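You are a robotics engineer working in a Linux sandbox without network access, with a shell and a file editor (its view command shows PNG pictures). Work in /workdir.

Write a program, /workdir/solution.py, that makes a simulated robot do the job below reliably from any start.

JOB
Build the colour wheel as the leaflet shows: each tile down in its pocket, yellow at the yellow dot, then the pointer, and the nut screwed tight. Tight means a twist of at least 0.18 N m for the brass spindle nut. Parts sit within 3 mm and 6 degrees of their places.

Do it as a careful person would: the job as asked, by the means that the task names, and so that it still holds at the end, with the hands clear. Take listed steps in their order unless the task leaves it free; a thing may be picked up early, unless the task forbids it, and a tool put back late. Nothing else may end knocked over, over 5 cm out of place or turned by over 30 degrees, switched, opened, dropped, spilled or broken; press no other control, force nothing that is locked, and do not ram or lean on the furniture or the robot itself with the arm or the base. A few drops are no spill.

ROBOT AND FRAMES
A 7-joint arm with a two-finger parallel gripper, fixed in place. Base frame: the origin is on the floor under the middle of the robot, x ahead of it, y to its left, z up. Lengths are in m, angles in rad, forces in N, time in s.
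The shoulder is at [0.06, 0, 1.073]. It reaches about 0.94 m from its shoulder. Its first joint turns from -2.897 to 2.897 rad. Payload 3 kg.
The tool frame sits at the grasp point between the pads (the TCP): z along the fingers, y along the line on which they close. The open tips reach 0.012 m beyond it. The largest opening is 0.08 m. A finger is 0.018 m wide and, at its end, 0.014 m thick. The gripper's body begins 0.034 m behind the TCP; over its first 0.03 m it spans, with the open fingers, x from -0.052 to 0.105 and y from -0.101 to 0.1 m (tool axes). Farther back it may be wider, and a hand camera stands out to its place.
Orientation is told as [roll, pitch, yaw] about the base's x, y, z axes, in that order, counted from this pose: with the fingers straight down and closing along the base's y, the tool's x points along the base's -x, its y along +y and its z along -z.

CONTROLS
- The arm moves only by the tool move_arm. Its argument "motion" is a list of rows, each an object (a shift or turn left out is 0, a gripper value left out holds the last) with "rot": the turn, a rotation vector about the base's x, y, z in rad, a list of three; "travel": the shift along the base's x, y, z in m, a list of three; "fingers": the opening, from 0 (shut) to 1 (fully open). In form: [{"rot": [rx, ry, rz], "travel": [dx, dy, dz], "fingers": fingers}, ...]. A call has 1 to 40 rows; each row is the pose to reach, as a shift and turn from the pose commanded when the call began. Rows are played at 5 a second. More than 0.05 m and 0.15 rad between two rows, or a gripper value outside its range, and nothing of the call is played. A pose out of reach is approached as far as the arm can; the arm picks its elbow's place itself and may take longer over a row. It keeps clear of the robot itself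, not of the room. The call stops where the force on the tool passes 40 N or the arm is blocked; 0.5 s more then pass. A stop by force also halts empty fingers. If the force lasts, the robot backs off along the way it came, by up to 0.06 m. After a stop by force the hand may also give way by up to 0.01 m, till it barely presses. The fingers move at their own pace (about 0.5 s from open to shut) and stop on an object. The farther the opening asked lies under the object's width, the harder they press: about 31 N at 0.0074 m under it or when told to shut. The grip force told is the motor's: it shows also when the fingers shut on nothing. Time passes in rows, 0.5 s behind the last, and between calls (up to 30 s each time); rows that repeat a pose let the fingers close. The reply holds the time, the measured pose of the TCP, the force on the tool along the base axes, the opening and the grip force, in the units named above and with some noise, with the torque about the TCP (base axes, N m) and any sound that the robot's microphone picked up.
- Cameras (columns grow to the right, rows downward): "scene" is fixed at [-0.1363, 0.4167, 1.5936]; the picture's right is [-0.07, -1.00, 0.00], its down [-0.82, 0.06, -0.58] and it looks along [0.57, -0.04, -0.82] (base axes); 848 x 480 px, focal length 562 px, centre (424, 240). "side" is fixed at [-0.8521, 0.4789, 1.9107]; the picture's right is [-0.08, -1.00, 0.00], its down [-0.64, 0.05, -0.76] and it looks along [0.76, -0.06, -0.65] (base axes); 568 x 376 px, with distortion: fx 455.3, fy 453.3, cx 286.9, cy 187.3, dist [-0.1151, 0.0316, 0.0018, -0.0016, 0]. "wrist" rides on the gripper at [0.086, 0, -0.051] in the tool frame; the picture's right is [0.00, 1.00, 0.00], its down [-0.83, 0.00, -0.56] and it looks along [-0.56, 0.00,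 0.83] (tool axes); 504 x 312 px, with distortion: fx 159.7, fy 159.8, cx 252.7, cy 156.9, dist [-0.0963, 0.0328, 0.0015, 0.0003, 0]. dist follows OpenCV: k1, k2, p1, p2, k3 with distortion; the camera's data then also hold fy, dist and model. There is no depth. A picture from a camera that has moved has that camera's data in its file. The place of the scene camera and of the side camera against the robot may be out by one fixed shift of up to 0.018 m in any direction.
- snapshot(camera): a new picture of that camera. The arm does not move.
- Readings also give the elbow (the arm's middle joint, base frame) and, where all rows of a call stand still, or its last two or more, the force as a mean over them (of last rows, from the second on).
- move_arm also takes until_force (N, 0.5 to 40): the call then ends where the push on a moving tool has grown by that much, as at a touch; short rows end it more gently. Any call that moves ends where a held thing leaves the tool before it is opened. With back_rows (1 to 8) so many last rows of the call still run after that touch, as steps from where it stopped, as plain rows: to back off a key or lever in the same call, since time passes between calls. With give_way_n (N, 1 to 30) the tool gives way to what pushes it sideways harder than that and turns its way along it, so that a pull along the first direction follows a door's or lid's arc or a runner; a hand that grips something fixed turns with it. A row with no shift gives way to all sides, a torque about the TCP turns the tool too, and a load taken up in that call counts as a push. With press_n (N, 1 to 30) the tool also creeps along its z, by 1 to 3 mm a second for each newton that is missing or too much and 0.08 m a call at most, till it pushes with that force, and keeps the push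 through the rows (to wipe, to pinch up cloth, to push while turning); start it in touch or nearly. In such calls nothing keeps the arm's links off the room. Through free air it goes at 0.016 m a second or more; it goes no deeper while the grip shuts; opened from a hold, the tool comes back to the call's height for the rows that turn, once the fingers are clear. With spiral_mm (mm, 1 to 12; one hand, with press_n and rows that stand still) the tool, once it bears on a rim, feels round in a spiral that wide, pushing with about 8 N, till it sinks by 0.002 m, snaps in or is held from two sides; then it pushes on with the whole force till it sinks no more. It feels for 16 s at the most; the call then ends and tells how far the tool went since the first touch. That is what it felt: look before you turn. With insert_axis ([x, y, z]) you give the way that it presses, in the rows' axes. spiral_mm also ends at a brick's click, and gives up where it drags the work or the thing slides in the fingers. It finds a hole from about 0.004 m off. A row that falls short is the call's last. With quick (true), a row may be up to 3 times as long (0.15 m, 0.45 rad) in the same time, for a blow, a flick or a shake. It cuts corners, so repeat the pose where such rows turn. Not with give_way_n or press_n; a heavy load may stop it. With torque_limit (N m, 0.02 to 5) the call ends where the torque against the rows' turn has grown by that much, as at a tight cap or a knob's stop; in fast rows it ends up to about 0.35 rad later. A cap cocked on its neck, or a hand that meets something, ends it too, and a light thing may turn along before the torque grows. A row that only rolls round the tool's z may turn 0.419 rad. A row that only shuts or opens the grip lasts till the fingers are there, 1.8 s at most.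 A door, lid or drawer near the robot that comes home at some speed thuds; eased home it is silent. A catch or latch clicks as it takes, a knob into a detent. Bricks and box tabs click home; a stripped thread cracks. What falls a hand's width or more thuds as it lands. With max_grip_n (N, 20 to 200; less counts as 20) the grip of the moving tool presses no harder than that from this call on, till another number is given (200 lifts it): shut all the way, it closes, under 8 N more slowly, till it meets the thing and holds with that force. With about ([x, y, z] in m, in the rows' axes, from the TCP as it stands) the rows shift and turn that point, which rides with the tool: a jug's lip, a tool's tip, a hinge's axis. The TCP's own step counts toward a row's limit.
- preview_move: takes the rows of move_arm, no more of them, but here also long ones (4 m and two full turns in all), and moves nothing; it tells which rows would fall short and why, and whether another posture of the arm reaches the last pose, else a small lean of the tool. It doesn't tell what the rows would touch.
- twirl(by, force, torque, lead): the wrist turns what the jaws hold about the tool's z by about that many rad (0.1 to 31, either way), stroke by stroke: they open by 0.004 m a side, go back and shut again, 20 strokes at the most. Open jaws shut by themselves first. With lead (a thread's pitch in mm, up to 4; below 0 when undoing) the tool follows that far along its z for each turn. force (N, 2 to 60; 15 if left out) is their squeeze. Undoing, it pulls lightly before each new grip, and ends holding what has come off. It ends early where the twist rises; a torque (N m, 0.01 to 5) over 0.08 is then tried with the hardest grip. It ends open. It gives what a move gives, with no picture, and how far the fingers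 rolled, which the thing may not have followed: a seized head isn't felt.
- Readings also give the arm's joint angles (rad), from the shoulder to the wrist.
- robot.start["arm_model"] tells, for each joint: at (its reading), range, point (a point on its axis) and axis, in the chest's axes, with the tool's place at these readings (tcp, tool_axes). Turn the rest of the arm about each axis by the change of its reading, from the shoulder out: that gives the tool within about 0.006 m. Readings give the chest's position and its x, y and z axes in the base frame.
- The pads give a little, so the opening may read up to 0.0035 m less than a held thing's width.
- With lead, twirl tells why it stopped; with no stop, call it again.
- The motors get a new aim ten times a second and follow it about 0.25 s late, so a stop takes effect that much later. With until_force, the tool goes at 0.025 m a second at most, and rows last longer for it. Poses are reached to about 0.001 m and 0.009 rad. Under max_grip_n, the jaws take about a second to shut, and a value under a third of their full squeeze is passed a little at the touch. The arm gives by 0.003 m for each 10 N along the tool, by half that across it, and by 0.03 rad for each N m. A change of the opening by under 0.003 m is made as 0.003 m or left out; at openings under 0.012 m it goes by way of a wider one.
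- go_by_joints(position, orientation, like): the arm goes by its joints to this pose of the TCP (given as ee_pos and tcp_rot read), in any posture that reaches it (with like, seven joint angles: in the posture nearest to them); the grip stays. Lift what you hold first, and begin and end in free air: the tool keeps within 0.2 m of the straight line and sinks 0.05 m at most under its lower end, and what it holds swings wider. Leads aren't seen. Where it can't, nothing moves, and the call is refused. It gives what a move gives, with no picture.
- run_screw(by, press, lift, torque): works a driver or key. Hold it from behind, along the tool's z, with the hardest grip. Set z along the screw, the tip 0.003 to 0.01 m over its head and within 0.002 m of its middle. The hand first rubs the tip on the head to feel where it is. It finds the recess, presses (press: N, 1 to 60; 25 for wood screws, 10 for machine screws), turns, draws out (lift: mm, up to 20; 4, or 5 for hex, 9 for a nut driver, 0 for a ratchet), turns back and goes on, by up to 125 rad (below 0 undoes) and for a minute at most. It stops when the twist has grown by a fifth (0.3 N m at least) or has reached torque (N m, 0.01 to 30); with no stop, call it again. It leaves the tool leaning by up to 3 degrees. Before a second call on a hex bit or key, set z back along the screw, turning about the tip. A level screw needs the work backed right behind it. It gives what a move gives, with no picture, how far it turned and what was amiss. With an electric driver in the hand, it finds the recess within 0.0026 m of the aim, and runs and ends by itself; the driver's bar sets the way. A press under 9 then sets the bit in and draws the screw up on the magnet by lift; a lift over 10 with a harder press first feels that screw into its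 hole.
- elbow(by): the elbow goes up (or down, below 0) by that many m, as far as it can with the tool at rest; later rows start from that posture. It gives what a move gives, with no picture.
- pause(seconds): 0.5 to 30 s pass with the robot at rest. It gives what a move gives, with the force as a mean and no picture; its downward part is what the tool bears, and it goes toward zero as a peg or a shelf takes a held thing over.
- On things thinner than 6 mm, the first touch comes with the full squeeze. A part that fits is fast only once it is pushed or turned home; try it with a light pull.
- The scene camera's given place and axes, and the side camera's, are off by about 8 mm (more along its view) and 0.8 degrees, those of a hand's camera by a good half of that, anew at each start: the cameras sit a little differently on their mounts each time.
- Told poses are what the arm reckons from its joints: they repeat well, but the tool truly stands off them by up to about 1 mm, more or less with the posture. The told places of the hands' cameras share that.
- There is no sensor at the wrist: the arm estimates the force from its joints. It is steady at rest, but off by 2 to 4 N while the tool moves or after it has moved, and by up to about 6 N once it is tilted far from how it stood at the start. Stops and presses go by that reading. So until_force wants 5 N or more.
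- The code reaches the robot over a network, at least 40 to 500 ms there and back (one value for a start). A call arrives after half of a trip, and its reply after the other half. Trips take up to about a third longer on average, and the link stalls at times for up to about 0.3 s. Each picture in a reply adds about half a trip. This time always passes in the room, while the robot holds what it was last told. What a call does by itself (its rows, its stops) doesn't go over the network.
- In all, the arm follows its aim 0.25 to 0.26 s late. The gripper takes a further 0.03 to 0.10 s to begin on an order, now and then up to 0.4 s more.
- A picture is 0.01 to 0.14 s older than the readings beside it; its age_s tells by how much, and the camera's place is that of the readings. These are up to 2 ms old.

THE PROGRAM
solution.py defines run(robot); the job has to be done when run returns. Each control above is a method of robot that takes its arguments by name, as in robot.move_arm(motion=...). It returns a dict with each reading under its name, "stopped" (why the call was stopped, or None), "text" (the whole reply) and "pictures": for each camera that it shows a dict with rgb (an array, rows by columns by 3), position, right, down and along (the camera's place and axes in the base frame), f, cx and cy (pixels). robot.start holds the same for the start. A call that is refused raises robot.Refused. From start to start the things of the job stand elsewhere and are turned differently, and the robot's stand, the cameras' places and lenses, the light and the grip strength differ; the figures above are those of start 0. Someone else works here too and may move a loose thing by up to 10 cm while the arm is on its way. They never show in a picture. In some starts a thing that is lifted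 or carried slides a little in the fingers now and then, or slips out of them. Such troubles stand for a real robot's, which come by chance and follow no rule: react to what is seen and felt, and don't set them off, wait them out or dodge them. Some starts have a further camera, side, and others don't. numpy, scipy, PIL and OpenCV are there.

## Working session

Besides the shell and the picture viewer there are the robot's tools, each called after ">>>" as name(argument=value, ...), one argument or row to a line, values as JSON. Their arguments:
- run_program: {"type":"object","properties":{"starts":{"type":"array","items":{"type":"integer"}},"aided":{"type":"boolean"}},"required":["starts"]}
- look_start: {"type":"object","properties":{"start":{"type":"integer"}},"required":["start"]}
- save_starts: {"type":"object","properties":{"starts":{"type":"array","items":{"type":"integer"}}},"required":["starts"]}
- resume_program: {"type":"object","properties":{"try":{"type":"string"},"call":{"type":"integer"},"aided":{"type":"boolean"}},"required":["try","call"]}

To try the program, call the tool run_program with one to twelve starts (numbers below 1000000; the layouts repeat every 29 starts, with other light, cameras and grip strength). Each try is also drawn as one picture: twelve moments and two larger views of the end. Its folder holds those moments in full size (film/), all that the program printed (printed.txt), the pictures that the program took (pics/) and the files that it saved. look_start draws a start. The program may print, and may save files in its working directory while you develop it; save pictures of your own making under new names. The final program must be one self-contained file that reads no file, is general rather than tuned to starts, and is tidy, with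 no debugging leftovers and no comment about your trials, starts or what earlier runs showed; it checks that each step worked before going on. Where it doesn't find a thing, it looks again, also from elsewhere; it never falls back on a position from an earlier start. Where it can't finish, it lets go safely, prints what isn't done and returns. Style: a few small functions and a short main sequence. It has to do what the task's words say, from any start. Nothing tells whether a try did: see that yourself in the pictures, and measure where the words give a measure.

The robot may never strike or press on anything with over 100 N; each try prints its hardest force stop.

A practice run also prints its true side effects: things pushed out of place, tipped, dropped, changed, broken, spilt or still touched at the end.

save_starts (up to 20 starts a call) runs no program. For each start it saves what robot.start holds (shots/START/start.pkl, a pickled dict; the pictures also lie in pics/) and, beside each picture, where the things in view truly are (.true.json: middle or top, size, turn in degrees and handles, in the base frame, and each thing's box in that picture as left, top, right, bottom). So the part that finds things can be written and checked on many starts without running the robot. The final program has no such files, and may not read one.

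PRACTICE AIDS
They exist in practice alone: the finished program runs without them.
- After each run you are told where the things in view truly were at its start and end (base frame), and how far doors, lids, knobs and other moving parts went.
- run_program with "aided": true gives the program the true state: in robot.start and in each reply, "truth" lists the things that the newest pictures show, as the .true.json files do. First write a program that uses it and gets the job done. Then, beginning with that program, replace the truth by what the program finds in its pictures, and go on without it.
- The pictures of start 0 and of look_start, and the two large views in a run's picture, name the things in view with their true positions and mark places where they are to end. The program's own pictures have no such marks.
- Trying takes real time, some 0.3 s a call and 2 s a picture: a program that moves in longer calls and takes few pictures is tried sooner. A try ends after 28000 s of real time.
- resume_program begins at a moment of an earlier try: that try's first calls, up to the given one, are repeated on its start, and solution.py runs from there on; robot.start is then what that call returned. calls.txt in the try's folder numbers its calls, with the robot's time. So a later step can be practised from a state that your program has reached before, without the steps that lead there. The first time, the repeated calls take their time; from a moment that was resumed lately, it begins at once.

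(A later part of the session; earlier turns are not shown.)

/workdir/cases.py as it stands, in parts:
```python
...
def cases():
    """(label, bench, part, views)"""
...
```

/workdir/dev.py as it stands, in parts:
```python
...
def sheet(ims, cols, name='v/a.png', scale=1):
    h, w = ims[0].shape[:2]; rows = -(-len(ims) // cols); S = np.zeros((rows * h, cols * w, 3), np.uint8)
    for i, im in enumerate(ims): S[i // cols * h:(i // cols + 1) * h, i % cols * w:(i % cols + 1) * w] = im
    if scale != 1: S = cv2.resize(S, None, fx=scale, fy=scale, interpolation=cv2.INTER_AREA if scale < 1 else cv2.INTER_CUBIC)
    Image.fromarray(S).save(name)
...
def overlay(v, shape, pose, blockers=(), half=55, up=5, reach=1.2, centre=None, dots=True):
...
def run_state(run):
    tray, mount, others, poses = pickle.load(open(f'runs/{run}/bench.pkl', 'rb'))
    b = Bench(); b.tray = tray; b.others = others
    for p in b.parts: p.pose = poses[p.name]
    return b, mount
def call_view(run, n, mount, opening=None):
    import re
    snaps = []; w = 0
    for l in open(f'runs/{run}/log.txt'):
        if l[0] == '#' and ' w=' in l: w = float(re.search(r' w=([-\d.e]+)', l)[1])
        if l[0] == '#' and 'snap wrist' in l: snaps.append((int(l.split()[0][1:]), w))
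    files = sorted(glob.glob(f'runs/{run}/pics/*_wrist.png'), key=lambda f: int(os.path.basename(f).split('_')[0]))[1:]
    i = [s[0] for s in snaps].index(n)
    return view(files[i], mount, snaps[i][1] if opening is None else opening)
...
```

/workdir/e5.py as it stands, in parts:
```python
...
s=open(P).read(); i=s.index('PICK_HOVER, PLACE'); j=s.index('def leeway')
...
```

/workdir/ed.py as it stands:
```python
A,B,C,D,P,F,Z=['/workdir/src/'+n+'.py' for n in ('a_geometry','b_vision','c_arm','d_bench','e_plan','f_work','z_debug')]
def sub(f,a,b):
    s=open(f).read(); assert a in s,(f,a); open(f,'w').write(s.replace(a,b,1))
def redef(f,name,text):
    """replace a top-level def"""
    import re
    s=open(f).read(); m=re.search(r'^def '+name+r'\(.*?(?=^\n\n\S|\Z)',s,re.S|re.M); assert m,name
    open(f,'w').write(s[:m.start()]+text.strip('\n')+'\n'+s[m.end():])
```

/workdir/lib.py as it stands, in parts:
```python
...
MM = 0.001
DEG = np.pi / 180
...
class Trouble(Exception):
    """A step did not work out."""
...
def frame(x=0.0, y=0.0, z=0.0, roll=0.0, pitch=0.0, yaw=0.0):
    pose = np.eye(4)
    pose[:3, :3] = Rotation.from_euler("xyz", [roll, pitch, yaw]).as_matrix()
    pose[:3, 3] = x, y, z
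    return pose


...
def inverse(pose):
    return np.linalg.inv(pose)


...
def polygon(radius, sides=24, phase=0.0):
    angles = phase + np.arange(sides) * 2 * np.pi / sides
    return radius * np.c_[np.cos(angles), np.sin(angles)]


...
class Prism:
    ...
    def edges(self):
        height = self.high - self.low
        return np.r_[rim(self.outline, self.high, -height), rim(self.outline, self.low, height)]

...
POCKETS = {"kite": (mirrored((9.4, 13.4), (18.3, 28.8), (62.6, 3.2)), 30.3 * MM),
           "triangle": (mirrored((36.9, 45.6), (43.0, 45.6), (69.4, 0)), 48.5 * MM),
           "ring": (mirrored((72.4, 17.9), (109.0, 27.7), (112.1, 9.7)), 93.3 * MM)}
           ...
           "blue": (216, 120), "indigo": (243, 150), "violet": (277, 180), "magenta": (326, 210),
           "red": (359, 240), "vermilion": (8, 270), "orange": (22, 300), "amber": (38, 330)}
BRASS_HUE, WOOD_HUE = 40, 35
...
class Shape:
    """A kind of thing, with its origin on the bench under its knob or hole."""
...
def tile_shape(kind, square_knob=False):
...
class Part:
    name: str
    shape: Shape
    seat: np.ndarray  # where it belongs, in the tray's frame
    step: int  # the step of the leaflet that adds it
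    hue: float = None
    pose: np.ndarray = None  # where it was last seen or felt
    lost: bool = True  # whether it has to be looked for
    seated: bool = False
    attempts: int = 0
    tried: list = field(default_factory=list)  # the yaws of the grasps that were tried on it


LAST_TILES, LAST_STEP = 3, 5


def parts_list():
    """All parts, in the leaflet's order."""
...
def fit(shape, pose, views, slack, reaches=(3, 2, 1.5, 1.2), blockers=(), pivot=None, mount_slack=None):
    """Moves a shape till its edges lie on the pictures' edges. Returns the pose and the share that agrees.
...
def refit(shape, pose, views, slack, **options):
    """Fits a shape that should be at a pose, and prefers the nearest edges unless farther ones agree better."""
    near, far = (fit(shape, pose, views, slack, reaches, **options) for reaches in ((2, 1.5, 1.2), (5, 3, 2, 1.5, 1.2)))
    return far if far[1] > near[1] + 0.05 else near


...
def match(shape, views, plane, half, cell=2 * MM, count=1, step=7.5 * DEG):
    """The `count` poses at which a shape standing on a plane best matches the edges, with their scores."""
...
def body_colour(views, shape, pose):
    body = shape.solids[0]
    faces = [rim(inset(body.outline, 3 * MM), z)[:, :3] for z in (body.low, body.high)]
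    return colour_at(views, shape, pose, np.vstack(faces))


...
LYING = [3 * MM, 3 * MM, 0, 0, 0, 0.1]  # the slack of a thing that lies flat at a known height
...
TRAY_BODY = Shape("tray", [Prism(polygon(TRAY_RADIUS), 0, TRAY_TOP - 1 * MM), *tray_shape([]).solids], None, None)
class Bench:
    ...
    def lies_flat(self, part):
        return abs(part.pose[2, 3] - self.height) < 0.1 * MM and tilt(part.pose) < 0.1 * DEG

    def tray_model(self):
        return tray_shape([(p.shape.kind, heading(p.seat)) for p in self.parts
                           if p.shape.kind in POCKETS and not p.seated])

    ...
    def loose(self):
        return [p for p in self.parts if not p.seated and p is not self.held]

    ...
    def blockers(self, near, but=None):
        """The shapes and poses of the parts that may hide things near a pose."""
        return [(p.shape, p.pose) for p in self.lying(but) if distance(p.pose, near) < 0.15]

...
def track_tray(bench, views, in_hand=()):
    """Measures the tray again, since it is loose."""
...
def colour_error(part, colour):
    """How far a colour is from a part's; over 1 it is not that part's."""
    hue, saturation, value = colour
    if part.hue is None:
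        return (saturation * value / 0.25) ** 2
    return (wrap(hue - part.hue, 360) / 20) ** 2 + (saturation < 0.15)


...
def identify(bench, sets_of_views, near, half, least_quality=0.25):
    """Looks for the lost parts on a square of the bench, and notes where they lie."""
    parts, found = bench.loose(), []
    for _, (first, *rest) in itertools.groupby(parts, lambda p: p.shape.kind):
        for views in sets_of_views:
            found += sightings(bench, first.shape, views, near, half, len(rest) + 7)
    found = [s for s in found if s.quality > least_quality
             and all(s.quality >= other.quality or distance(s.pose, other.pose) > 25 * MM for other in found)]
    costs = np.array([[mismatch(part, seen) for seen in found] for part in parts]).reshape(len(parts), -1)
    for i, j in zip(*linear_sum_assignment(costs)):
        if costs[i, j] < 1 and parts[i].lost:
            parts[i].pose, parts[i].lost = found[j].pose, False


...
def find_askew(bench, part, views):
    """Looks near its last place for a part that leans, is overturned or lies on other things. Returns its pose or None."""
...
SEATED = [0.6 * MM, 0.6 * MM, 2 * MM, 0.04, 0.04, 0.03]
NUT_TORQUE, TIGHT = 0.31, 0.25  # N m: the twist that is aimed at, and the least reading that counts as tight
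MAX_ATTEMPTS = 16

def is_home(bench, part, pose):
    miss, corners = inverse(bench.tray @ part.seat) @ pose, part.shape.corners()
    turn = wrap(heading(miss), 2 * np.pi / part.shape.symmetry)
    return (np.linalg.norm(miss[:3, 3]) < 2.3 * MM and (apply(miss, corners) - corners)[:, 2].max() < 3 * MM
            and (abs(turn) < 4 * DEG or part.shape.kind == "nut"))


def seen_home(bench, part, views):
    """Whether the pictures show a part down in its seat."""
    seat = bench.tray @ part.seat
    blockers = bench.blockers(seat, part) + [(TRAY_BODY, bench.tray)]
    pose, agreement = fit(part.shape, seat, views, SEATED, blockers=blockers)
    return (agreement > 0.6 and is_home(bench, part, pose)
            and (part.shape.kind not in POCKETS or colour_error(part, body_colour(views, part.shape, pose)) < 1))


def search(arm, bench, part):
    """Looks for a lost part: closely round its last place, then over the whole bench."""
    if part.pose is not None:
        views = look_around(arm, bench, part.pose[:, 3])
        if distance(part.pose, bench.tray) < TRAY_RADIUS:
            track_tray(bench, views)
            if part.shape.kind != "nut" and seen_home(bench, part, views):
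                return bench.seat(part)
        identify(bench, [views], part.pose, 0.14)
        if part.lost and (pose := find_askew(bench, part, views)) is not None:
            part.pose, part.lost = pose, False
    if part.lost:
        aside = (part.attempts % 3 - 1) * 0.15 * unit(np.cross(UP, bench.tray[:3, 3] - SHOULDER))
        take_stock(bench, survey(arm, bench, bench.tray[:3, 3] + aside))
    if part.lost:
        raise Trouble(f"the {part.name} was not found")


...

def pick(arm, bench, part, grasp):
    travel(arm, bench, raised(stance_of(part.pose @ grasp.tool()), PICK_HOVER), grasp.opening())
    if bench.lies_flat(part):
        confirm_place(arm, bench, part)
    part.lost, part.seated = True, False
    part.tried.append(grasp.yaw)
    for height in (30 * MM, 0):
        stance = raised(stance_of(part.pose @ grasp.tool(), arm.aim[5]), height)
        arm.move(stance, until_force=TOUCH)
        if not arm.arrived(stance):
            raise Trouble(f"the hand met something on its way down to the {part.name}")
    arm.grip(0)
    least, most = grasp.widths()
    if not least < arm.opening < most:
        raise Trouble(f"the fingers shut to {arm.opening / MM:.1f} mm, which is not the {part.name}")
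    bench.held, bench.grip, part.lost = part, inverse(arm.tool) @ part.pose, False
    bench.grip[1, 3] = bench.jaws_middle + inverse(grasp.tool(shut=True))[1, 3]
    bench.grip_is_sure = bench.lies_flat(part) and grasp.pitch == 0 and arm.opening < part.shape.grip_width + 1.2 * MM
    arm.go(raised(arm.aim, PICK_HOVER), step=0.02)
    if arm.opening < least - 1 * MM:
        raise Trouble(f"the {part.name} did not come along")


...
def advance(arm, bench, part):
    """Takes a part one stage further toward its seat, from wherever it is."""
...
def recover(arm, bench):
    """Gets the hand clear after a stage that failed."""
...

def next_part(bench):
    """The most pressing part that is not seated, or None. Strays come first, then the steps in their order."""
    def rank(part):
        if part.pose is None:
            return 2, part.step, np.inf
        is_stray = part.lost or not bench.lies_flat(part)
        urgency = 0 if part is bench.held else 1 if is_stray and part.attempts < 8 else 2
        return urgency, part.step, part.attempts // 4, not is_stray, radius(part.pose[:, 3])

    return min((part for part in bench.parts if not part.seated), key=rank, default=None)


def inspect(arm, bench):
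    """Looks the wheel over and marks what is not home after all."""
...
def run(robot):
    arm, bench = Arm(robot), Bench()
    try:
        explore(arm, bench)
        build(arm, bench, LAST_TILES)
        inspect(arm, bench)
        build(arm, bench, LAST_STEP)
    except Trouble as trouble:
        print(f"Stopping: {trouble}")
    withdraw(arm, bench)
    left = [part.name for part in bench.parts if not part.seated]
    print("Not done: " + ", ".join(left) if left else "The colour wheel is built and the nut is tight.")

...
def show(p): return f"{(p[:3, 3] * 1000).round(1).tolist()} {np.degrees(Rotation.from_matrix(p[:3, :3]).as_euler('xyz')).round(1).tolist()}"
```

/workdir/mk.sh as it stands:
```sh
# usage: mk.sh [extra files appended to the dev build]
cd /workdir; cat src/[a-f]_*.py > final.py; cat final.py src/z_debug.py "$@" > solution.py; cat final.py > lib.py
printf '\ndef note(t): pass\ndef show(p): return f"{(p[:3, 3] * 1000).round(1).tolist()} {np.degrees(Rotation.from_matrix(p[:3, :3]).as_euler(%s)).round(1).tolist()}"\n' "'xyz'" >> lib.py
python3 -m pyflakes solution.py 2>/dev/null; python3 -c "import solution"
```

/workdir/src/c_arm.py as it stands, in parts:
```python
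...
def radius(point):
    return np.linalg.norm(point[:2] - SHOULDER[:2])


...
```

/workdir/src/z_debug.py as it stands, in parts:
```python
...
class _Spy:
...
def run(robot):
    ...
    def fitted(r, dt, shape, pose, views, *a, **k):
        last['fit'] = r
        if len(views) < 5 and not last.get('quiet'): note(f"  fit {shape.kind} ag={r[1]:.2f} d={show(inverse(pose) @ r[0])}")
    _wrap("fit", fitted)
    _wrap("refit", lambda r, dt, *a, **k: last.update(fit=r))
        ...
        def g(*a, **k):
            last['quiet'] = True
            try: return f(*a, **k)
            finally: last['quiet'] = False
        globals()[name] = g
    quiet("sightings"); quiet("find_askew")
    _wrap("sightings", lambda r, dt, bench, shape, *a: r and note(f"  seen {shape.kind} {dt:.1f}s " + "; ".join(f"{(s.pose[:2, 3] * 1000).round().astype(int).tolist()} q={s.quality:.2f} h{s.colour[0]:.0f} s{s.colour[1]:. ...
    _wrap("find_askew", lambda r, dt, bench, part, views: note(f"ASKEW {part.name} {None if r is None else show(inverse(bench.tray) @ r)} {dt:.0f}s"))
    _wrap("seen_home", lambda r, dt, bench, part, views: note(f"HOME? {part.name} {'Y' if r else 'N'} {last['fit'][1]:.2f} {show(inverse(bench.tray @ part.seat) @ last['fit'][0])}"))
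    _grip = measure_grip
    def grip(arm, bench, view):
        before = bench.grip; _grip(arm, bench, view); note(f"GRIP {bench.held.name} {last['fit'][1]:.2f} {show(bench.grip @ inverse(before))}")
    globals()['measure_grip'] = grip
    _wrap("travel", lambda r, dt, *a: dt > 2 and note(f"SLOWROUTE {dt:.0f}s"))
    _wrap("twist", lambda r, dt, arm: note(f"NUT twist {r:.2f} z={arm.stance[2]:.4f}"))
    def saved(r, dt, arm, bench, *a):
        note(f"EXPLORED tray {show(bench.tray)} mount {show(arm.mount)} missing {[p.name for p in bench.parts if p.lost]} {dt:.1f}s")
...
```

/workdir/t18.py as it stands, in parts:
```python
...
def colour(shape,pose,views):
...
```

```bash
cd /workdir; grep -h "^HOME?" runs/01[89]_*/log.txt | awk '{ for(i=1;i<=NF;i++) if ($i=="Y"||$i=="N") {print $(i-2), $(i-1), $i, $(i+1); break}}' | awk '{k=$1" "$2; if ($2=="pointer"||$2=="nut") k=$2; else k=$1; b=int($4*20)/20; c[k" "$3" "b]++} END {for (x in c) print x, c[x]}' | sort | tr '\n' ';'; sed -n 40,75p runs/019_start18/log.txt | cut -c1-170
```

```text
kite Y 0.6 2;kite Y 0.65 6;kite Y 0.7 11;kite Y 0.75 15;kite Y 0.8 18;kite Y 0.85 14;kite Y 0.9 23;kite Y 0.95 6;kite Y 1 1;nut Y 0.75 2;nut Y 0.8 1;nut Y 0.85 5;nut Y 0.9 6;nut Y 0.95 1;pointer N 0.25 1;pointer N 0.35 1;pointer Y 0.65 2;pointer Y 0.7 1;pointer Y 0.75 7;pointer Y 0.8 6;ring N 0.5 1;ring N 0.55 2;ring N 0.75 1;ring N 0.85 1;ring Y 0.6 2;ring Y 0.65 2;ring Y 0.7 18;ring Y 0.75 33;ring Y 0.8 78;ring Y 0.85 123;ring Y 0.9 97;ring Y 0.95 29;ring Y 1 2;triangle Y 0.75 8;triangle Y 0.8 18;triangle Y 0.85 44;triangle Y 0.9 20;triangle Y 0.95 6;#40 snap wrist
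  fit tray ag=1.00 d=[2.3, 3.1, 0.4] [0.0, 0.0, -0.0]
  seen kite 6.4s [611, 186] q=0.88 h53 s0.73; [655, 282] q=0.78 h359 s0.69; [514, 90] q=0.75 h216 s0.70; [235, 496] q=0.40 h55 s0.62; [281, 556] q=0.41 h77 s0.62; [151, 4
  seen triangle 7.1s [699, 104] q=0.81 h24 s0.78; [639, 73] q=0.72 h128 s0.60; [584, 30] q=0.63 h284 s0.59; [11, 77] q=0.43 h45 s0.03; [-14, 72] q=0.39 h49 s0.02
  seen ring 7.4s [236, 496] q=0.87 h56 s0.62; [404, 528] q=0.85 h39 s0.57; [282, 556] q=0.84 h77 s0.60; [150, 465] q=0.82 h23 s0.64; [295, 437] q=0.79 h326 s0.62; [364, 4
  seen pointer 5.3s [764, 169] q=0.54 h22 s0.19
  seen nut 3.3s [8, 630] q=0.78 h2 s0.68; [526, 160] q=0.85 h34 s0.76
EXPLORED tray [474.5, 332.9, 740.6] [0.0, 0.0, 45.0] mount [2.7, 5.6, -8.3] [0.6, 0.2, 0.1] missing [] 42.3s
PLAN blue kite tile [514.4, 90.5, 740.6] [0.0, 0.0, -132.7] (180, 0) 1.3s
#41 move_arm 12  t=89.4 p=[0.5138, 0.0912, 0.8999] r=[0.002, 0.003, 0.829] F=[-0.5, 1.2, -1.4] Tz=-0.24 w=0.037 q=[1.04, 0.07, -0.83, 2.52, 0.1, 0.58, -0.7]  
#42 move_arm 2  t=90.5 p=[0.5142, 0.0907, 0.83] r=[0.002, 0.003, 0.824] F=[-0.2, -0.4, 1.2] Tz=0.03 w=0.037 q=[0.97, 0.32, -0.7, 2.49, 0.49, 0.45, -0.97]  
#43 snap wrist
  fit kite ag=0.80 d=[-0.0, 0.3, 0.0] [0.0, 0.0, -0.4]
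  fit kite ag=0.81 d=[-0.0, 0.3, 0.0] [0.0, 0.0, -0.4]
#44 move_arm 1 {'until_force': 8} t=93.0 p=[0.5141, 0.0909, 0.7994] r=[0.002, 0.003, 0.814] F=[0.7, 1.2, 0.7] Tz=-0.03 w=0.037 q=[0.88, 0.41, -0.59, 2.47, 0.61, 0.39, -1.
#45 move_arm 1 {'until_force': 8} t=94.9 p=[0.5145, 0.0908, 0.7692] r=[0.002, 0.003, 0.814] F=[-0.8, 0.8, 0.3] Tz=-0.04 w=0.037 q=[0.82, 0.5, -0.5, 2.44, 0.72, 0.35, -1.1
#46 move_arm 1  t=96.1 p=[0.5145, 0.091, 0.7692] r=[0.0, 0.003, 0.815] F=[-0.4, 1.6, 1.8] Tz=-0.06 w=0.0124 q=[0.82, 0.5, -0.5, 2.44, 0.72, 0.35, -1.14]  
#47 move_arm 3  t=97.6 p=[0.5144, 0.0908, 0.8291] r=[0.002, 0.004, 0.813] F=[0.2, -0.1, -0.6] Tz=-0.13 w=0.0124 q=[0.97, 0.32, -0.7, 2.49, 0.49, 0.44, -0.97]  
PICKED blue kite tile [180.0, 0.0] 0 w=0.0124
#48 move_arm 7  t=101.3 p=[0.4248, 0.3335, 0.831] r=[0.003, -0.002, 0.819] F=[0.2, -0.2, 0.0] Tz=-0.17 w=0.0124 q=[1.4, 0.37, -0.61, 2.4, 0.46, 0.48, -0.41]  
#49 move_arm 8  t=103.8 p=[0.424, 0.3331, 0.8308] r=[-0.002, 0.007, -0.262] F=[-0.1, 0.2, -0.1] Tz=-0.13 w=0.0126 q=[1.59, 0.43, -0.79, 2.38, 0.63, 0.54, 0.56]  
#50 elbow 0 {'by': 0.1} t=105.4 p=[0.4242, 0.333, 0.831] r=[0.0, 0.007, -0.262] F=[0.2, 0.6, -0.8] Tz=-0.07 w=0.0126 q=[1.16, 0.32, -0.38, 2.41, 0.28, 0.46, 0.8]  {'out o
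#51 move_arm 1  t=106.3 p=[0.424, 0.3331, 0.8322] r=[0.003, 0.0, -0.269] F=[-0.7, -0.1, -1.1] Tz=-0.04 w=0.0126 q=[1.16, 0.31, -0.39, 2.41, 0.28, 0.45, 0.81]  
#52 move_arm 1  t=107.2 p=[0.446, 0.3413, 0.8318] r=[0.003, 0.0, -0.271] F=[-0.2, 1.0, 0.5] Tz=-0.29 w=0.0126 q=[1.13, 0.36, -0.38, 2.34, 0.29, 0.48, 0.79]  
#53 snap wrist
  fit kite ag=0.79 d=[0.7, -0.7, 0.3] [-0.0, -0.2, 4.3]
  fit kite ag=0.83 d=[0.8, -0.7, 0.3] [-0.0, -0.2, 4.3]
GRIP blue kite tile 0.79 [0.6, 0.7, -0.3] [0.0, 0.2, -4.3]
  fit tray ag=0.99 d=[0.2, 0.1, 0.4] [0.0, 0.0, 0.0]
#54 move_arm 1  t=108.8 p=[0.4463, 0.3404, 0.8286] r=[-0.005, -0.005, -0.34] F=[-0.9, 0.9, 0.4] Tz=-0.07 w=0.0126 q=[1.15, 0.37, -0.39, 2.34, 0.29, 0.48, 0.86]  
#55 move_arm 2  t=110.0 p=[0.4462, 0.3407, 0.8026] r=[-0.003, -0.005, -0.339] F=[1.1, 0.7, 0.6] Tz=-0.25 w=0.0126 q=[1.11, 0.44, -0.35, 2.32, 0.34, 0.43, 0.82]  
#56 move_arm 4  t=111.5 p=[0.4461, 0.3407, 0.7958] r=[-0.005, -0.003, -0.339] F=[-0.8, -0.1, -0.6] Tz=-0.2 w=0.0126 q=[1.1, 0.46, -0.34, 2.32, 0.35, 0.42, 0.82]  
#57 move_arm 3  t=112.9 p=[0.4461, 0.3404, 0.7911] r=[-0.004, -0.004, -0.34] F=[0.6, 1.0, 0.7] Tz=-0.15 w=0.0126 q=[1.1, 0.47, -0.33, 2.31, 0.36, 0.41, 0.81]  
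#58 move_arm 1  t=114.3 p=[0.446, 0.3404, 0.7911] r=[-0.004, -0.004, -0.34] F=[0.4, 1.1, 0.3] Tz=-0.16 w=0.0228 q=[1.1, 0.47, -0.33, 2.31, 0.36, 0.41, 0.81]  
#59 move_arm 3  t=115.7 p=[0.4455, 0.3404, 0.8305] r=[-0.002, -0.005, -0.34] F=[-0.6, 1.5, 0.3] Tz=0.05 w=0.0228 q=[1.14, 0.36, -0.39, 2.34, 0.28, 0.48, 0.86]  
#60 snap wrist
```

```bash
cd /workdir; grep -H "^HOME?.* N " runs/01[89]_*/log.txt | cut -c1-140; cat > t64.py <<'E'
from dev import *
import re
RND,SQ=tile_shape('ring'),tile_shape('ring',True)
def knob_only(s): return Shape('ring',s.solids,s.solids[1].edges(),s.key)
out=[]; ims=[]
for run in sorted(glob.glob('runs/01[789]_*')):
    run=run[5:]
    try: b,m=run_state(run)
    except Exception: continue
    plan=None; snap=None
    for l in open(f'runs/{run}/log.txt'):
        if l.startswith('PLAN'):
            g=re.match(r'PLAN (.*?) (\[.*?\]) (\[.*?\])',l); plan=g[1],frame(*np.array(eval(g[2]))*MM,*np.radians(eval(g[3])))
        if 'snap wrist' in l: snap=int(l.split()[0][1:])
        if l.startswith('PICKED') and 'ring' in l and plan and plan[0] in l:
            v=call_view(run,snap,m); p=[p for p in b.parts if p.name==plan[0]][0]
            pose,ag=refit(p.shape,plan[1],[v],LYING)
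            if ag<0.7: continue
            out.append((run,p.name,p.shape.flats,v,pose,float(re.search(r'w=([\d.]+)',l)[1]),'0.0] ' in l))
pickle.dump(out,open('knobs.pkl','wb')); print(len(out))
E
python3 t64.py
```

```text
runs/018_start0/log.txt:HOME? indigo ring tile N 0.88 [0.0, 0.8, -0.8] [0.1, 0.3, 1.1]
runs/018_start16/log.txt:HOME? pointer N 0.26 [0.2, -0.3, 0.7] [-1.1, 0.3, -0.2]
runs/018_start16/log.txt:HOME? pointer N 0.36 [-0.2, -0.1, 0.2] [-0.5, -1.4, -1.0]
runs/019_start21/log.txt:HOME? magenta ring tile N 0.59 [0.6, -0.1, 1.3] [-1.1, -0.0, 0.6]
runs/019_start23/log.txt:HOME? indigo ring tile N 0.78 [-0.2, 0.7, 3.4] [-2.1, -0.7, 0.7]
runs/019_start23/log.txt:HOME? indigo ring tile N 0.50 [0.5, 0.4, 2.4] [0.9, -1.1, -0.6]
runs/019_start23/log.txt:HOME? indigo ring tile N 0.58 [1.5, 0.3, 1.8] [-1.3, -4.1, -0.5]
274
```

```bash
cd /workdir; cat > t65.py <<'E'
from dev import *
D=pickle.load(open('knobs.pkl','rb'))
RND,SQ=tile_shape('ring'),tile_shape('ring',True)
def knob_only(s): return Shape('ring',s.solids,s.solids[1].edges(),s.key)
def whole(s,pose,v): return refit(s,pose,[v],LYING)[1]
def knob(s,pose,v): return fit(knob_only(s),pose,[v],[0.3*MM,0.3*MM,0.3*MM,0,0,0],(2,1.5,1.2))[1]
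R=[]
for run,name,flats,v,pose,w,up in D:
    R.append((flats,whole(SQ,pose,v)-whole(RND,pose,v),knob(SQ,pose,v)-knob(RND,pose,v),w,up,name.split()[0] in('red','vermilion')))
R=np.array(R,float)
for f in (0,4):
    for sel in (R[:,0]==f,(R[:,0]==f)&(R[:,5]>0)):
        r=R[sel]; print(f,len(r),[np.percentile(r[:,k],[0,2,10,50,90,98,100]).round(3 if k<3 else 4).tolist() for k in (1,2,3)])
ims=[overlay(v,SQ if flats else RND,pose,half=30,up=3,dots=False) for run,name,flats,v,pose,w,up in D if name.split()[0] in('red','vermilion')][:32]
sheet(ims,8)
E
rm -f v/a.png; python3 t65.py
```

```text
0 140 [[-0.092, -0.084, -0.071, -0.034, 0.007, 0.032, 0.051], [-0.516, -0.392, -0.319, -0.162, 0.001, 0.109, 0.134], [0.0122, 0.0122, 0.0123, 0.0129, 0.0131, 0.0132, 0.0133]]
0 29 [[-0.076, -0.069, -0.057, -0.025, 0.015, 0.036, 0.051], [-0.516, -0.399, -0.261, -0.189, 0.082, 0.128, 0.134], [0.0122, 0.0123, 0.0124, 0.0129, 0.013, 0.0132, 0.0132]]
4 134 [[-0.041, -0.023, 0.001, 0.047, 0.096, 0.137, 0.219], [-0.118, -0.009, 0.082, 0.235, 0.409, 0.5, 0.585], [0.011, 0.011, 0.0111, 0.0112, 0.0115, 0.0116, 0.0116]]
4 21 [[-0.012, -0.011, 0.009, 0.057, 0.097, 0.147, 0.151], [0.037, 0.067, 0.112, 0.256, 0.379, 0.431, 0.451], [0.011, 0.011, 0.0111, 0.0113, 0.0115, 0.0116, 0.0116]]
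```

```bash
cd /workdir; grep -n -E "^(DROP|HOME\?|GIVEUP)" runs/020_start24/log.txt runs/020_start25/log.txt | sed 's/runs.020_start//; s/.log.txt//; s/ tile//' | awk '/DROP/{printf "\n"} {printf "%s | ", $0}' | cut -c1-330
```

```text
24:63:DROP blue kite at [-107.1, -2.4, 61.7] [0.1, 0.2, 106.2] | 24:78:HOME? blue kite N 0.61 [1.0, 0.8, -3.1] [0.2, 1.4, -0.4] | 24:183:HOME? blue kite N 0.69 [-0.2, -0.3, -4.6] [1.0, 1.5, 0.0] | 24:288:HOME? blue kite N 0.64 [0.8, 0.8, -3.4] [0.6, 1.6, -0.4] | 24:393:HOME? blue kite N 0.67 [0.9, 0.7, -3.2] [0.9, 2.4, -0.6] | 2
24:845:DROP yellow kite at [14.6, -106.1, 61.6] [-0.1, -0.2, 102.1] | 24:860:HOME? yellow kite N 0.63 [0.4, -0.9, -3.2] [-0.7, 1.2, -0.0] | 
24:879:DROP red kite at [0.3, -141.6, 62.0] [0.1, 0.1, 1.8] | 24:923:HOME? red kite Y 0.85 [0.1, -0.1, -0.5] [0.3, -0.4, 0.5] | 24:955:HOME? yellow kite Y 0.85 [-0.0, 0.3, -1.1] [0.2, 0.1, 0.6] | 24:984:HOME? violet triangle Y 0.89 [-0.1, 0.4, -0.7] [-0.5, -0.9, 0.5] | 
24:998:DROP green triangle at [59.9, -35.6, 62.3] [-0.2, -0.0, -24.6] | 24:1012:HOME? green triangle N 0.72 [-0.8, 0.5, -3.1] [-1.4, -0.3, -0.1] | 24:1062:HOME? green triangle Y 0.96 [0.1, 0.1, -0.7] [-0.1, 0.4, 0.1] | 
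24:1079:DROP orange triangle at [-0.5, -141.1, 62.2] [0.1, -0.3, -30.0] | 24:1122:HOME? orange triangle Y 0.91 [0.5, -0.1, -0.4] [0.5, 0.4, 0.4] | 
24:1136:DROP orange ring at [-35.5, -35.0, 62.1] [0.2, -0.1, -110.1] | 24:1150:HOME? orange ring N 0.68 [0.4, 0.5, -4.4] [-1.5, 0.9, -0.0] | 24:1201:HOME? orange ring Y 0.83 [0.3, 0.7, -0.4] [0.1, -0.1, -0.1] | 
24:1221:DROP yellow ring at [4.0, 136.7, 61.0] [0.1, 0.1, 100.7] | 
24:1250:DROP green ring at [46.6, 80.9, 62.8] [-0.2, -0.1, 60.1] | 24:1265:HOME? green ring N 0.78 [-0.2, -0.3, -3.6] [1.2, -1.3, -0.0] | 24:1342:HOME? green ring N 0.79 [-0.2, -0.3, -3.6] [1.4, -1.6, 0.1] | 24:1420:HOME? green ring N 0.81 [-0.1, -0.4, -3.5] [1.6, -1.0, -0.1] | 24:1500:HOME? green ring N 0.81 [-0.2, -0.3, -3.7] 
24:1870:DROP red ring at [-34.8, 105.9, 62.1] [0.0, 0.4, 100.2] | 24:1884:HOME? red ring N 0.57 [-0.0, -0.1, 1.3] [0.2, -1.1, -0.0] | 24:1936:HOME? red ring Y 0.97 [-0.1, -0.0, -0.0] [-0.3, -1.3, 0.2] | 24:1994:HOME? blue ring Y 0.94 [0.4, -0.4, -0.8] [-0.1, -0.2, 0.6] | 
25:62:DROP blue kite at [-59.3, -35.3, 61.1] [-0.1, -0.0, 2.9] | 25:77:HOME? blue kite N 0.57 [0.1, 0.4, -3.1] [1.6, 1.8, 0.2] | 25:182:HOME? blue kite N 0.58 [0.1, 0.4, -3.0] [1.8, 1.4, 0.4] | 25:287:HOME? blue kite N 0.61 [0.1, 0.3, -2.9] [1.4, 3.0, 0.5] | 25:394:HOME? blue kite N 0.61 [0.1, 0.4, -3.0] [1.6, 2.5, 0.5] | 25:499
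25:887:DROP violet triangle at [-77.9, -100.5, 61.4] [0.3, -0.0, -124.7] | 25:929:HOME? violet triangle Y 0.86 [-0.3, 0.1, -0.8] [0.1, -1.9, 0.1] | 
25:943:DROP green triangle at [-46.6, -68.5, 61.3] [-0.1, -0.1, 97.0] | 25:958:HOME? green triangle N 0.64 [0.6, -0.0, -4.7] [-0.1, 0.4, 0.0] | 25:991:HOME? green triangle Y 0.97 [0.3, -0.2, -0.5] [0.0, -0.9, -0.0] | 25:1024:HOME? orange triangle Y 0.97 [-0.1, 0.0, -1.0] [-0.3, -1.2, -0.3] | 
25:1041:DROP orange ring at [36.0, 106.2, 61.7] [0.0, 0.2, -33.0] | 25:1058:HOME? orange ring N 0.60 [0.4, 0.0, -4.2] [0.0, 1.6, -0.2] | 25:1138:HOME? orange ring N 0.64 [0.4, 0.1, -4.1] [-1.1, 2.2, -0.8] | 25:1216:HOME? orange ring N 0.60 [0.2, 0.1, -4.2] [-0.5, 2.2, -0.5] | 25:1297:HOME? orange ring N 0.64 [0.5, 0.0, -4.2] [-1
25:1615:DROP yellow ring at [-0.3, 141.2, 62.1] [0.1, -0.0, -0.9] | 25:1655:HOME? yellow ring Y 0.90 [0.1, 0.3, -0.8] [-0.2, -0.6, -0.1] | 25:1686:HOME? green ring Y 0.70 [-0.3, -0.3, -0.1] [0.1, -0.2, 0.3] | 25:1718:HOME? violet ring Y 0.91 [0.2, -0.1, 0.2] [-0.0, -0.8, -0.4] | 
25:1737:DROP blue ring at [-45.4, 81.1, 62.0] [0.1, 0.2, 120.0] | 25:1751:HOME? blue ring N 0.70 [0.3, 0.0, -3.5] [-0.3, 2.1, 0.1] | 25:1782:HOME? blue ring Y 0.87 [0.1, -0.8, -0.5] [1.2, 0.5, -0.7] | 25:1813:HOME? red ring Y 0.80 [-0.4, -0.3, -0.1] [-0.3, -1.5, 0.3] | 25:1840:HOME? indigo ring Y 0.77 [0.3, -0.9, 0.6] [-0.3, -0.
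25:1855:DROP magenta ring at [-78.1, -31.5, 62.0] [0.0, 0.2, -142.2] | 25:1870:HOME? magenta ring N 0.59 [0.4, -0.1, -3.9] [0.5, 2.0, 0.7] | 25:1919:HOME? magenta ring Y 0.74 [0.5, -0.4, 0.2] [-0.7, -0.7, 0.7] | 
25:1936:DROP vermilion ring at [-103.4, 108.6, 61.9] [0.4, 0.2, -108.1] | 25:1980:HOME? vermilion ring Y 0.89 [0.1, 0.7, -0.1] [0.1, -0.9, 0.6] | 
25:1998:DROP teal ring at [-3.4, 131.2, 62.1] [-0.4, -0.2, 113.6] | 25:2038:HOME? teal ring Y 0.90 [-0.2, 0.4, -0.2] [0.0, -0.2, -0.1] | 25:2072:HOME? amber ring Y 0.89 [0.2, -0.4, -0.6] [0.0, -0.4, 0.3] | 25:2105:HOME? lime ring Y 0.80 [0.9, -0.0, -0.7] [-0.4, 0.5, 0.4] | 25:2116:HOME? yellow kite Y 0.81 [0.3, -0.5, -0.4] [-0.3
25:2186:DROP pointer at [-37.8, -105.9, 93.4] [0.2, 0.1, 49.3] | 25:2201:HOME? pointer N 0.41 [-0.2, -0.4, -0.6] [-0.1, 0.4, 0.5] | 25:2239:HOME? pointer N 0.44 [-0.3, 0.1, -0.0] [-0.4, -0.3, 0.4] | 25:2253:HOME? pointer N 0.45 [-0.4, -0.1, 0.2] [0.1, -0.1, -0.3] | 25:2310:HOME? pointer Y 0.71 [0.3, -0.2, -0.5] [-0.0, 0.4, 0.8] 
25:2326:DROP nut at [-77.1, -13.7, 109.6] [-0.0, 0.3, -20.9] | 25:2738:GIVEUP nut | 
```

```bash
cd /workdir; cat > t66.py <<'E'
from cases import *
import re
def trial(b,part,views):
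    seat=b.tray@part.seat; bl=b.blockers(seat,part)+[(TRAY_BODY,b.tray)]
    level=fit(part.shape,seat,views,SEATED,blockers=bl)
    tl=[fit(part.shape,seat@frame(z=3*MM,yaw=w)@frame(pitch=0.16)@frame(yaw=-w),views,[1.5*MM,1.5*MM,2*MM,0.06,0.06,0.05],blockers=bl) for w in np.arange(6)*60*DEG]
    off=[a for p,a in tl if not is_home(b,part,p)]
    return level[1],is_home(b,part,level[0]),max(off,default=0)
for i,(lab,b,part,views) in enumerate(cases()):
    if part.shape.kind in POCKETS and seen_home(b,part,views): print(i,lab,np.round(trial(b,part,views),2))
R=[]
for run in sorted(glob.glob('runs/01[89]_*')):
    run=run[5:]; b,m=run_state(run); b.height=b.tray[2,3]
    L=open(f'runs/{run}/log.txt').read().split('\n'); snaps=[]
    for l in L:
        if 'snap wrist' in l: snaps.append(int(l.split()[0][1:])); vs=None
        elif l.startswith('PICKED'): snaps=[]; p=[p for p in b.parts if l[7:].startswith(p.name)][0]; p.pose=None; p.seated=False
        elif l.startswith('HOME?') and 'tile' in l:
            part=[p for p in b.parts if l[6:].startswith(p.name)][0]
            if vs is None:
                vs=[call_view(run,k,m) for k in (snaps[-3:] if len(snaps)>3 else snaps[-1:])]
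                try: track_tray(b,vs)
                except Trouble: pass
            R.append((len(vs),*trial(b,part,vs),' Y ' in l,list(POCKETS).index(part.shape.kind))); b.seat(part)
R=np.array(R,float); np.save('home.npy',R)
for n in (1,3):
    r=R[(R[:,0]==n)&(R[:,4]>0)]; print(n,len(r),'level',np.percentile(r[:,1],[0,1,5,50]).round(2),'tilt-level',np.percentile(r[:,3]-r[:,1],[50,90,95,99,100]).round(2))
E
time python3 t66.py
```

```text
1 286 level [0.63 0.68 0.76 0.89] tilt-level [-0.13  0.01  0.05  0.12  0.18]
3 290 level [0.31 0.38 0.69 0.84] tilt-level [-0.27 -0.03  0.01  0.09  0.2 ]
real	3m9.683s
user	3m7.898s
sys	0m1.023s
```

```bash
cd /workdir; grep -n -E "^(DROP|HOME\?|RESULT|EXP)" runs/021_start27/log.txt runs/021_start28/log.txt | sed 's/runs.021_start//; s/.log.txt//; s/ tile//' | grep -B1 -A0 " Y 0.[67]" | cut -c1-200 | head -20; grep -n "HOME? " runs/020_start24/log.txt | sed -n 1,14p | cut -c1-120; cat > t67.py <<'E'
from cases import *
for i,(lab,b,part,views) in enumerate(cases()):
    if part.shape.kind in POCKETS:
        seat=b.tray@part.seat; bl=b.blockers(seat,part)+[(TRAY_BODY,b.tray)]
        p,a=fit(part.shape,seat,views,SEATED,blockers=bl); ce=colour_error(part,body_colour(views,part.shape,p))
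        if ce<1: print(i,lab,round(a,2),is_home(b,part,p),show(inverse(seat)@p),round(ce,2), body_colour(views,part.shape,p).round(2))
E
python3 t67.py
```

```text
78:HOME? blue kite tile N 0.61 [1.0, 0.8, -3.1] [0.2, 1.4, -0.4]
183:HOME? blue kite tile N 0.69 [-0.2, -0.3, -4.6] [1.0, 1.5, 0.0]
288:HOME? blue kite tile N 0.64 [0.8, 0.8, -3.4] [0.6, 1.6, -0.4]
393:HOME? blue kite tile N 0.67 [0.9, 0.7, -3.2] [0.9, 2.4, -0.6]
498:HOME? blue kite tile N 0.70 [0.9, 0.6, -3.3] [0.3, 1.3, -0.4]
603:HOME? blue kite tile N 0.62 [0.9, 0.9, -3.3] [0.5, 1.2, -0.4]
708:HOME? blue kite tile N 0.70 [0.9, 0.8, -3.2] [0.1, 1.3, -0.2]
860:HOME? yellow kite tile N 0.63 [0.4, -0.9, -3.2] [-0.7, 1.2, -0.0]
923:HOME? red kite tile Y 0.85 [0.1, -0.1, -0.5] [0.3, -0.4, 0.5]
955:HOME? yellow kite tile Y 0.85 [-0.0, 0.3, -1.1] [0.2, 0.1, 0.6]
984:HOME? violet triangle tile Y 0.89 [-0.1, 0.4, -0.7] [-0.5, -0.9, 0.5]
1012:HOME? green triangle tile N 0.72 [-0.8, 0.5, -3.1] [-1.4, -0.3, -0.1]
1062:HOME? green triangle tile Y 0.96 [0.1, 0.1, -0.7] [-0.1, 0.4, 0.1]
1122:HOME? orange triangle tile Y 0.91 [0.5, -0.1, -0.4] [0.5, 0.4, 0.4]
3 27 amber ring 0.44 True [-0.7, 0.8, -0.0] [3.1, -4.4, -1.3] 0.02 [35.37  0.38  0.8 ]
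8 27 orange triangle 0.54 False [-0.4, 0.5, -5.0] [-0.1, -0.2, 0.2] 0.36 [33.94  0.35  0.61]
14 28 amber ring 0.67 False [0.5, 1.0, -4.9] [-0.7, -0.3, 0.3] 0.01 [35.6   0.4   0.66]
17 28 orange ring 0.74 False [0.7, 0.0, -4.3] [-1.2, -1.0, -0.4] 0.56 [36.98  0.45  0.7 ]
18 28 yellow ring 0.63 False [-0.2, -0.5, -3.8] [2.0, -0.2, 0.2] 0.95 [36.5   0.39  0.61]
21 28 orange triangle 0.7 False [0.3, -0.8, -3.4] [1.0, 0.3, 0.3] 0.45 [35.43  0.34  0.74]
24 28 yellow kite 0.65 False [0.2, -0.5, -4.6] [1.1, 1.8, 0.0] 0.61 [40.34  0.53  0.54]
26 24 yellow kite 0.62 False [0.3, -0.7, -3.2] [-0.6, 1.3, 0.0] 0.87 [37.39  0.39  0.69]
29 24 orange triangle 0.57 False [-0.0, -0.5, 1.2] [2.9, 0.6, 1.3] 0.46 [35.52  0.36  0.61]
30 24 orange ring 0.65 False [0.2, 0.2, -4.5] [-1.2, 0.3, -0.1] 0.55 [36.83  0.4   0.6 ]
31 24 yellow ring 0.68 False [0.6, -0.4, -4.8] [0.5, -0.6, -0.1] 0.94 [36.59  0.41  0.63]
37 25 orange ring 0.51 False [0.4, 0.4, -4.2] [1.5, -1.7, 0.3] 0.08 [27.77  0.53  0.7 ]
38 25 yellow ring 0.59 False [-0.6, -1.9, -3.9] [0.7, -1.4, -0.6] 0.64 [40.    0.38  0.58]
40 25 magenta ring 0.52 False [0.4, 0.6, -3.2] [2.4, -0.5, 1.5] 0.06 [330.74   0.68   0.52]
```

```bash
cd /workdir; cat > e6.py <<'E'
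from ed import *
redef(F,'seen_home','''
def seen_home(bench, part, views):
    """Whether the pictures show a part down in its seat, and not propped up on an edge of it."""
    seat = bench.tray @ part.seat
    blockers = bench.blockers(seat, part) + [(TRAY_BODY, bench.tray)]
    pose, agreement = fit(part.shape, seat, views, SEATED, blockers=blockers)
    if agreement < 0.75:
        propped = [fit(part.shape, seat @ frame(0, 0, 3 * MM, *lean), views, 1.5 * np.array(SEATED), blockers=blockers)
                   for lean in polygon(0.16, 6)]
        pose, agreement = max((pose, agreement), *((p, a - 0.12) for p, a in propped), key=lambda fitted: fitted[1])
    return (agreement > 0.6 and is_home(bench, part, pose)
            and (part.shape.kind not in POCKETS or colour_error(part, body_colour(views, part.shape, pose)) < 1))
''')
sub(F,'''    if part.pose is not None:
        views = look_around''','''    part.searches += 1
    if part.pose is not None:
        views = look_around''')
sub(F,'''        if part.lost and (pose := find_askew(bench, part, views)) is not None:''','''        if part.lost and part.searches % 4 and (pose := find_askew(bench, part, views)) is not None:''')
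sub(F,'aside = (part.attempts % 3 - 1)','aside = (part.searches % 3 - 1)')
sub(A,'''    attempts: int = 0
''','''    colour: np.ndarray = None  # as it was last seen
    attempts: int = 0
    searches: int = 0
''')
sub(D,'parts[i].pose, parts[i].lost = found[j].pose, False','parts[i].pose, parts[i].colour, parts[i].lost = found[j].pose, found[j].colour, False')
sub(F,'''def pick(arm''','''def check_knob(arm, bench, part):
    """Neighbours in colour differ in their knobs. A square one is the narrower, which tells of a mix-up."""
    twins = [other for other in bench.loose() if other.shape.kind == part.shape.kind and other.shape.flats]
    if twins and not part.shape.flats and arm.opening < SQUARE_KNOB:
        twin = min(twins, key=lambda other: colour_error(other, part.colour))
        part.pose, part.colour, part.lost, twin.pose, twin.colour, twin.lost = (
            twin.pose, twin.colour, twin.lost, part.pose, part.colour, False)
        raise Trouble(f"what was taken for the {part.name} is the {twin.name}")


def pick(arm''')
sub(F,'''    bench.held, bench.grip, part.lost = part, inverse(arm.tool) @ part.pose, False
''','''    is_upright = bench.lies_flat(part) and grasp.pitch == 0
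    if is_upright:
        check_knob(arm, bench, part)
    bench.held, bench.grip, part.lost = part, inverse(arm.tool) @ part.pose, False
''')
sub(F,'bench.grip_is_sure = bench.lies_flat(part) and grasp.pitch == 0 and arm.opening','bench.grip_is_sure = is_upright and arm.opening')
sub(F,'MAX_ATTEMPTS = 16','SQUARE_KNOB = 11.8 * MM  # the most that the fingers read on one\nMAX_ATTEMPTS = 16')
redef(F,'next_part','''
def next_part(bench):
    """The most pressing part that is not seated, or None. Strays come first, then the steps in their order."""
    def rank(part):
        if part.pose is None:
            return 2, part.step, np.inf
        urgency = 0 if part is bench.held else 1 if bench.is_stray(part) and part.attempts < 8 else 2
        return urgency, part.step, part.attempts // 4, not bench.is_stray(part), radius(part.pose[:, 3])

    return min((part for part in bench.parts if not part.seated), key=rank, default=None)
''')
sub(D,'''    def tray_model(self):''','''    def is_stray(self, part):
        return part.lost or not self.lies_flat(part)

    def tray_model(self):''')
redef(F,'build','''
def build(arm, bench):
    """Seats the parts. Before the pointer covers the tiles, and after any trouble since, they are looked over."""
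    in_doubt = True
    while part := next_part(bench):
        if part.attempts >= MAX_ATTEMPTS:
            raise Trouble(f"the {part.name} could not be put in its place")
        part.attempts += 1
        try:
            if in_doubt and part.shape.kind not in POCKETS and bench.held is None and not bench.is_stray(part):
                inspect(arm, bench)
                in_doubt = False
            else:
                advance(arm, bench, part)
        except Trouble as trouble:
            print(f"{trouble}; trying again")
            in_doubt = True
            recover(arm, bench)
''')
sub(F,'''        build(arm, bench, LAST_TILES)
        inspect(arm, bench)
        build(arm, bench, LAST_STEP)
''','''        build(arm, bench)
''')
sub(A,'''LAST_TILES, LAST_STEP = 3, 5


''','')
sub(F,'MAX_ATTEMPTS = 16','MAX_ATTEMPTS = 20')
E
python3 e6.py && sh mk.sh && cat > t68.py <<'E'
from dev import *
# saturation of tiles of wood-like hue when seated
R=[]
for run in sorted(glob.glob('runs/01[789]_*')):
    run=run[5:]; b,m=run_state(run); b.height=b.tray[2,3]
    L=open(f'runs/{run}/log.txt').read().split('\n'); snaps=[]
    for l in L:
        if 'snap wrist' in l: snaps.append(int(l.split()[0][1:])); vs=None
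        elif l.startswith('PICKED'): snaps=[]; p=[p for p in b.parts if l[7:].startswith(p.name)][0]; p.pose=None; p.seated=False
        elif l.startswith('HOME?') and 'tile' in l:
            part=[p for p in b.parts if l[6:].startswith(p.name)][0]
            if abs(part.hue-35)<25 and ' Y ' in l:
                if vs is None: vs=[call_view(run,k,m) for k in (snaps[-3:] if len(snaps)>3 else snaps[-1:])]
                R.append((len(vs),part.hue,*body_colour(vs,part.shape,b.tray@part.seat)))
            b.seat(part)
R=np.array(R)
for n in (1,3):
    for h in (22,38,56): r=R[(R[:,0]==n)&(R[:,1]==h)]; print(n,h,len(r),np.percentile(r[:,3],[0,5,25,50]).round(2))
E
python3 t68.py
```

```text
1 22 44 [0.72 0.75 0.78 0.8 ]
1 38 21 [0.72 0.73 0.78 0.8 ]
1 56 44 [0.6  0.65 0.7  0.73]
3 22 42 [0.66 0.68 0.71 0.73]
3 38 21 [0.64 0.65 0.68 0.7 ]
3 56 42 [0.46 0.46 0.56 0.61]
```

```bash
cd /workdir; cat > e7.py <<'E'
from ed import *
sub(F,'''    return (agreement > 0.6 and is_home(bench, part, pose)
            and (part.shape.kind not in POCKETS or colour_error(part, body_colour(views, part.shape, pose)) < 1))
''','''    colour = body_colour(views, part.shape, pose)
    is_bare_wood = abs(colour[0] - WOOD_HUE) < 10 and colour[1] < 0.52
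    return (agreement > 0.6 and is_home(bench, part, pose)
            and (part.shape.kind not in POCKETS or colour_error(part, colour) < 1 and not is_bare_wood))
''')
sub(Z,'''last['fit'] = r
        if len(views) < 5''','''last['fit'] = r
        if k.get('blockers') is not None and len(a) and a[0] is SEATED: last['home'] = r
        if len(views) < 5''')
sub(Z,'''{last['fit'][1]:.2f} {show(inverse(bench.tray @ part.seat) @ last['fit'][0])}''','''{last['home'][1]:.2f} {show(inverse(bench.tray @ part.seat) @ last['home'][0])}''')
E
python3 e7.py && sh mk.sh
```

```text
(no output)
```

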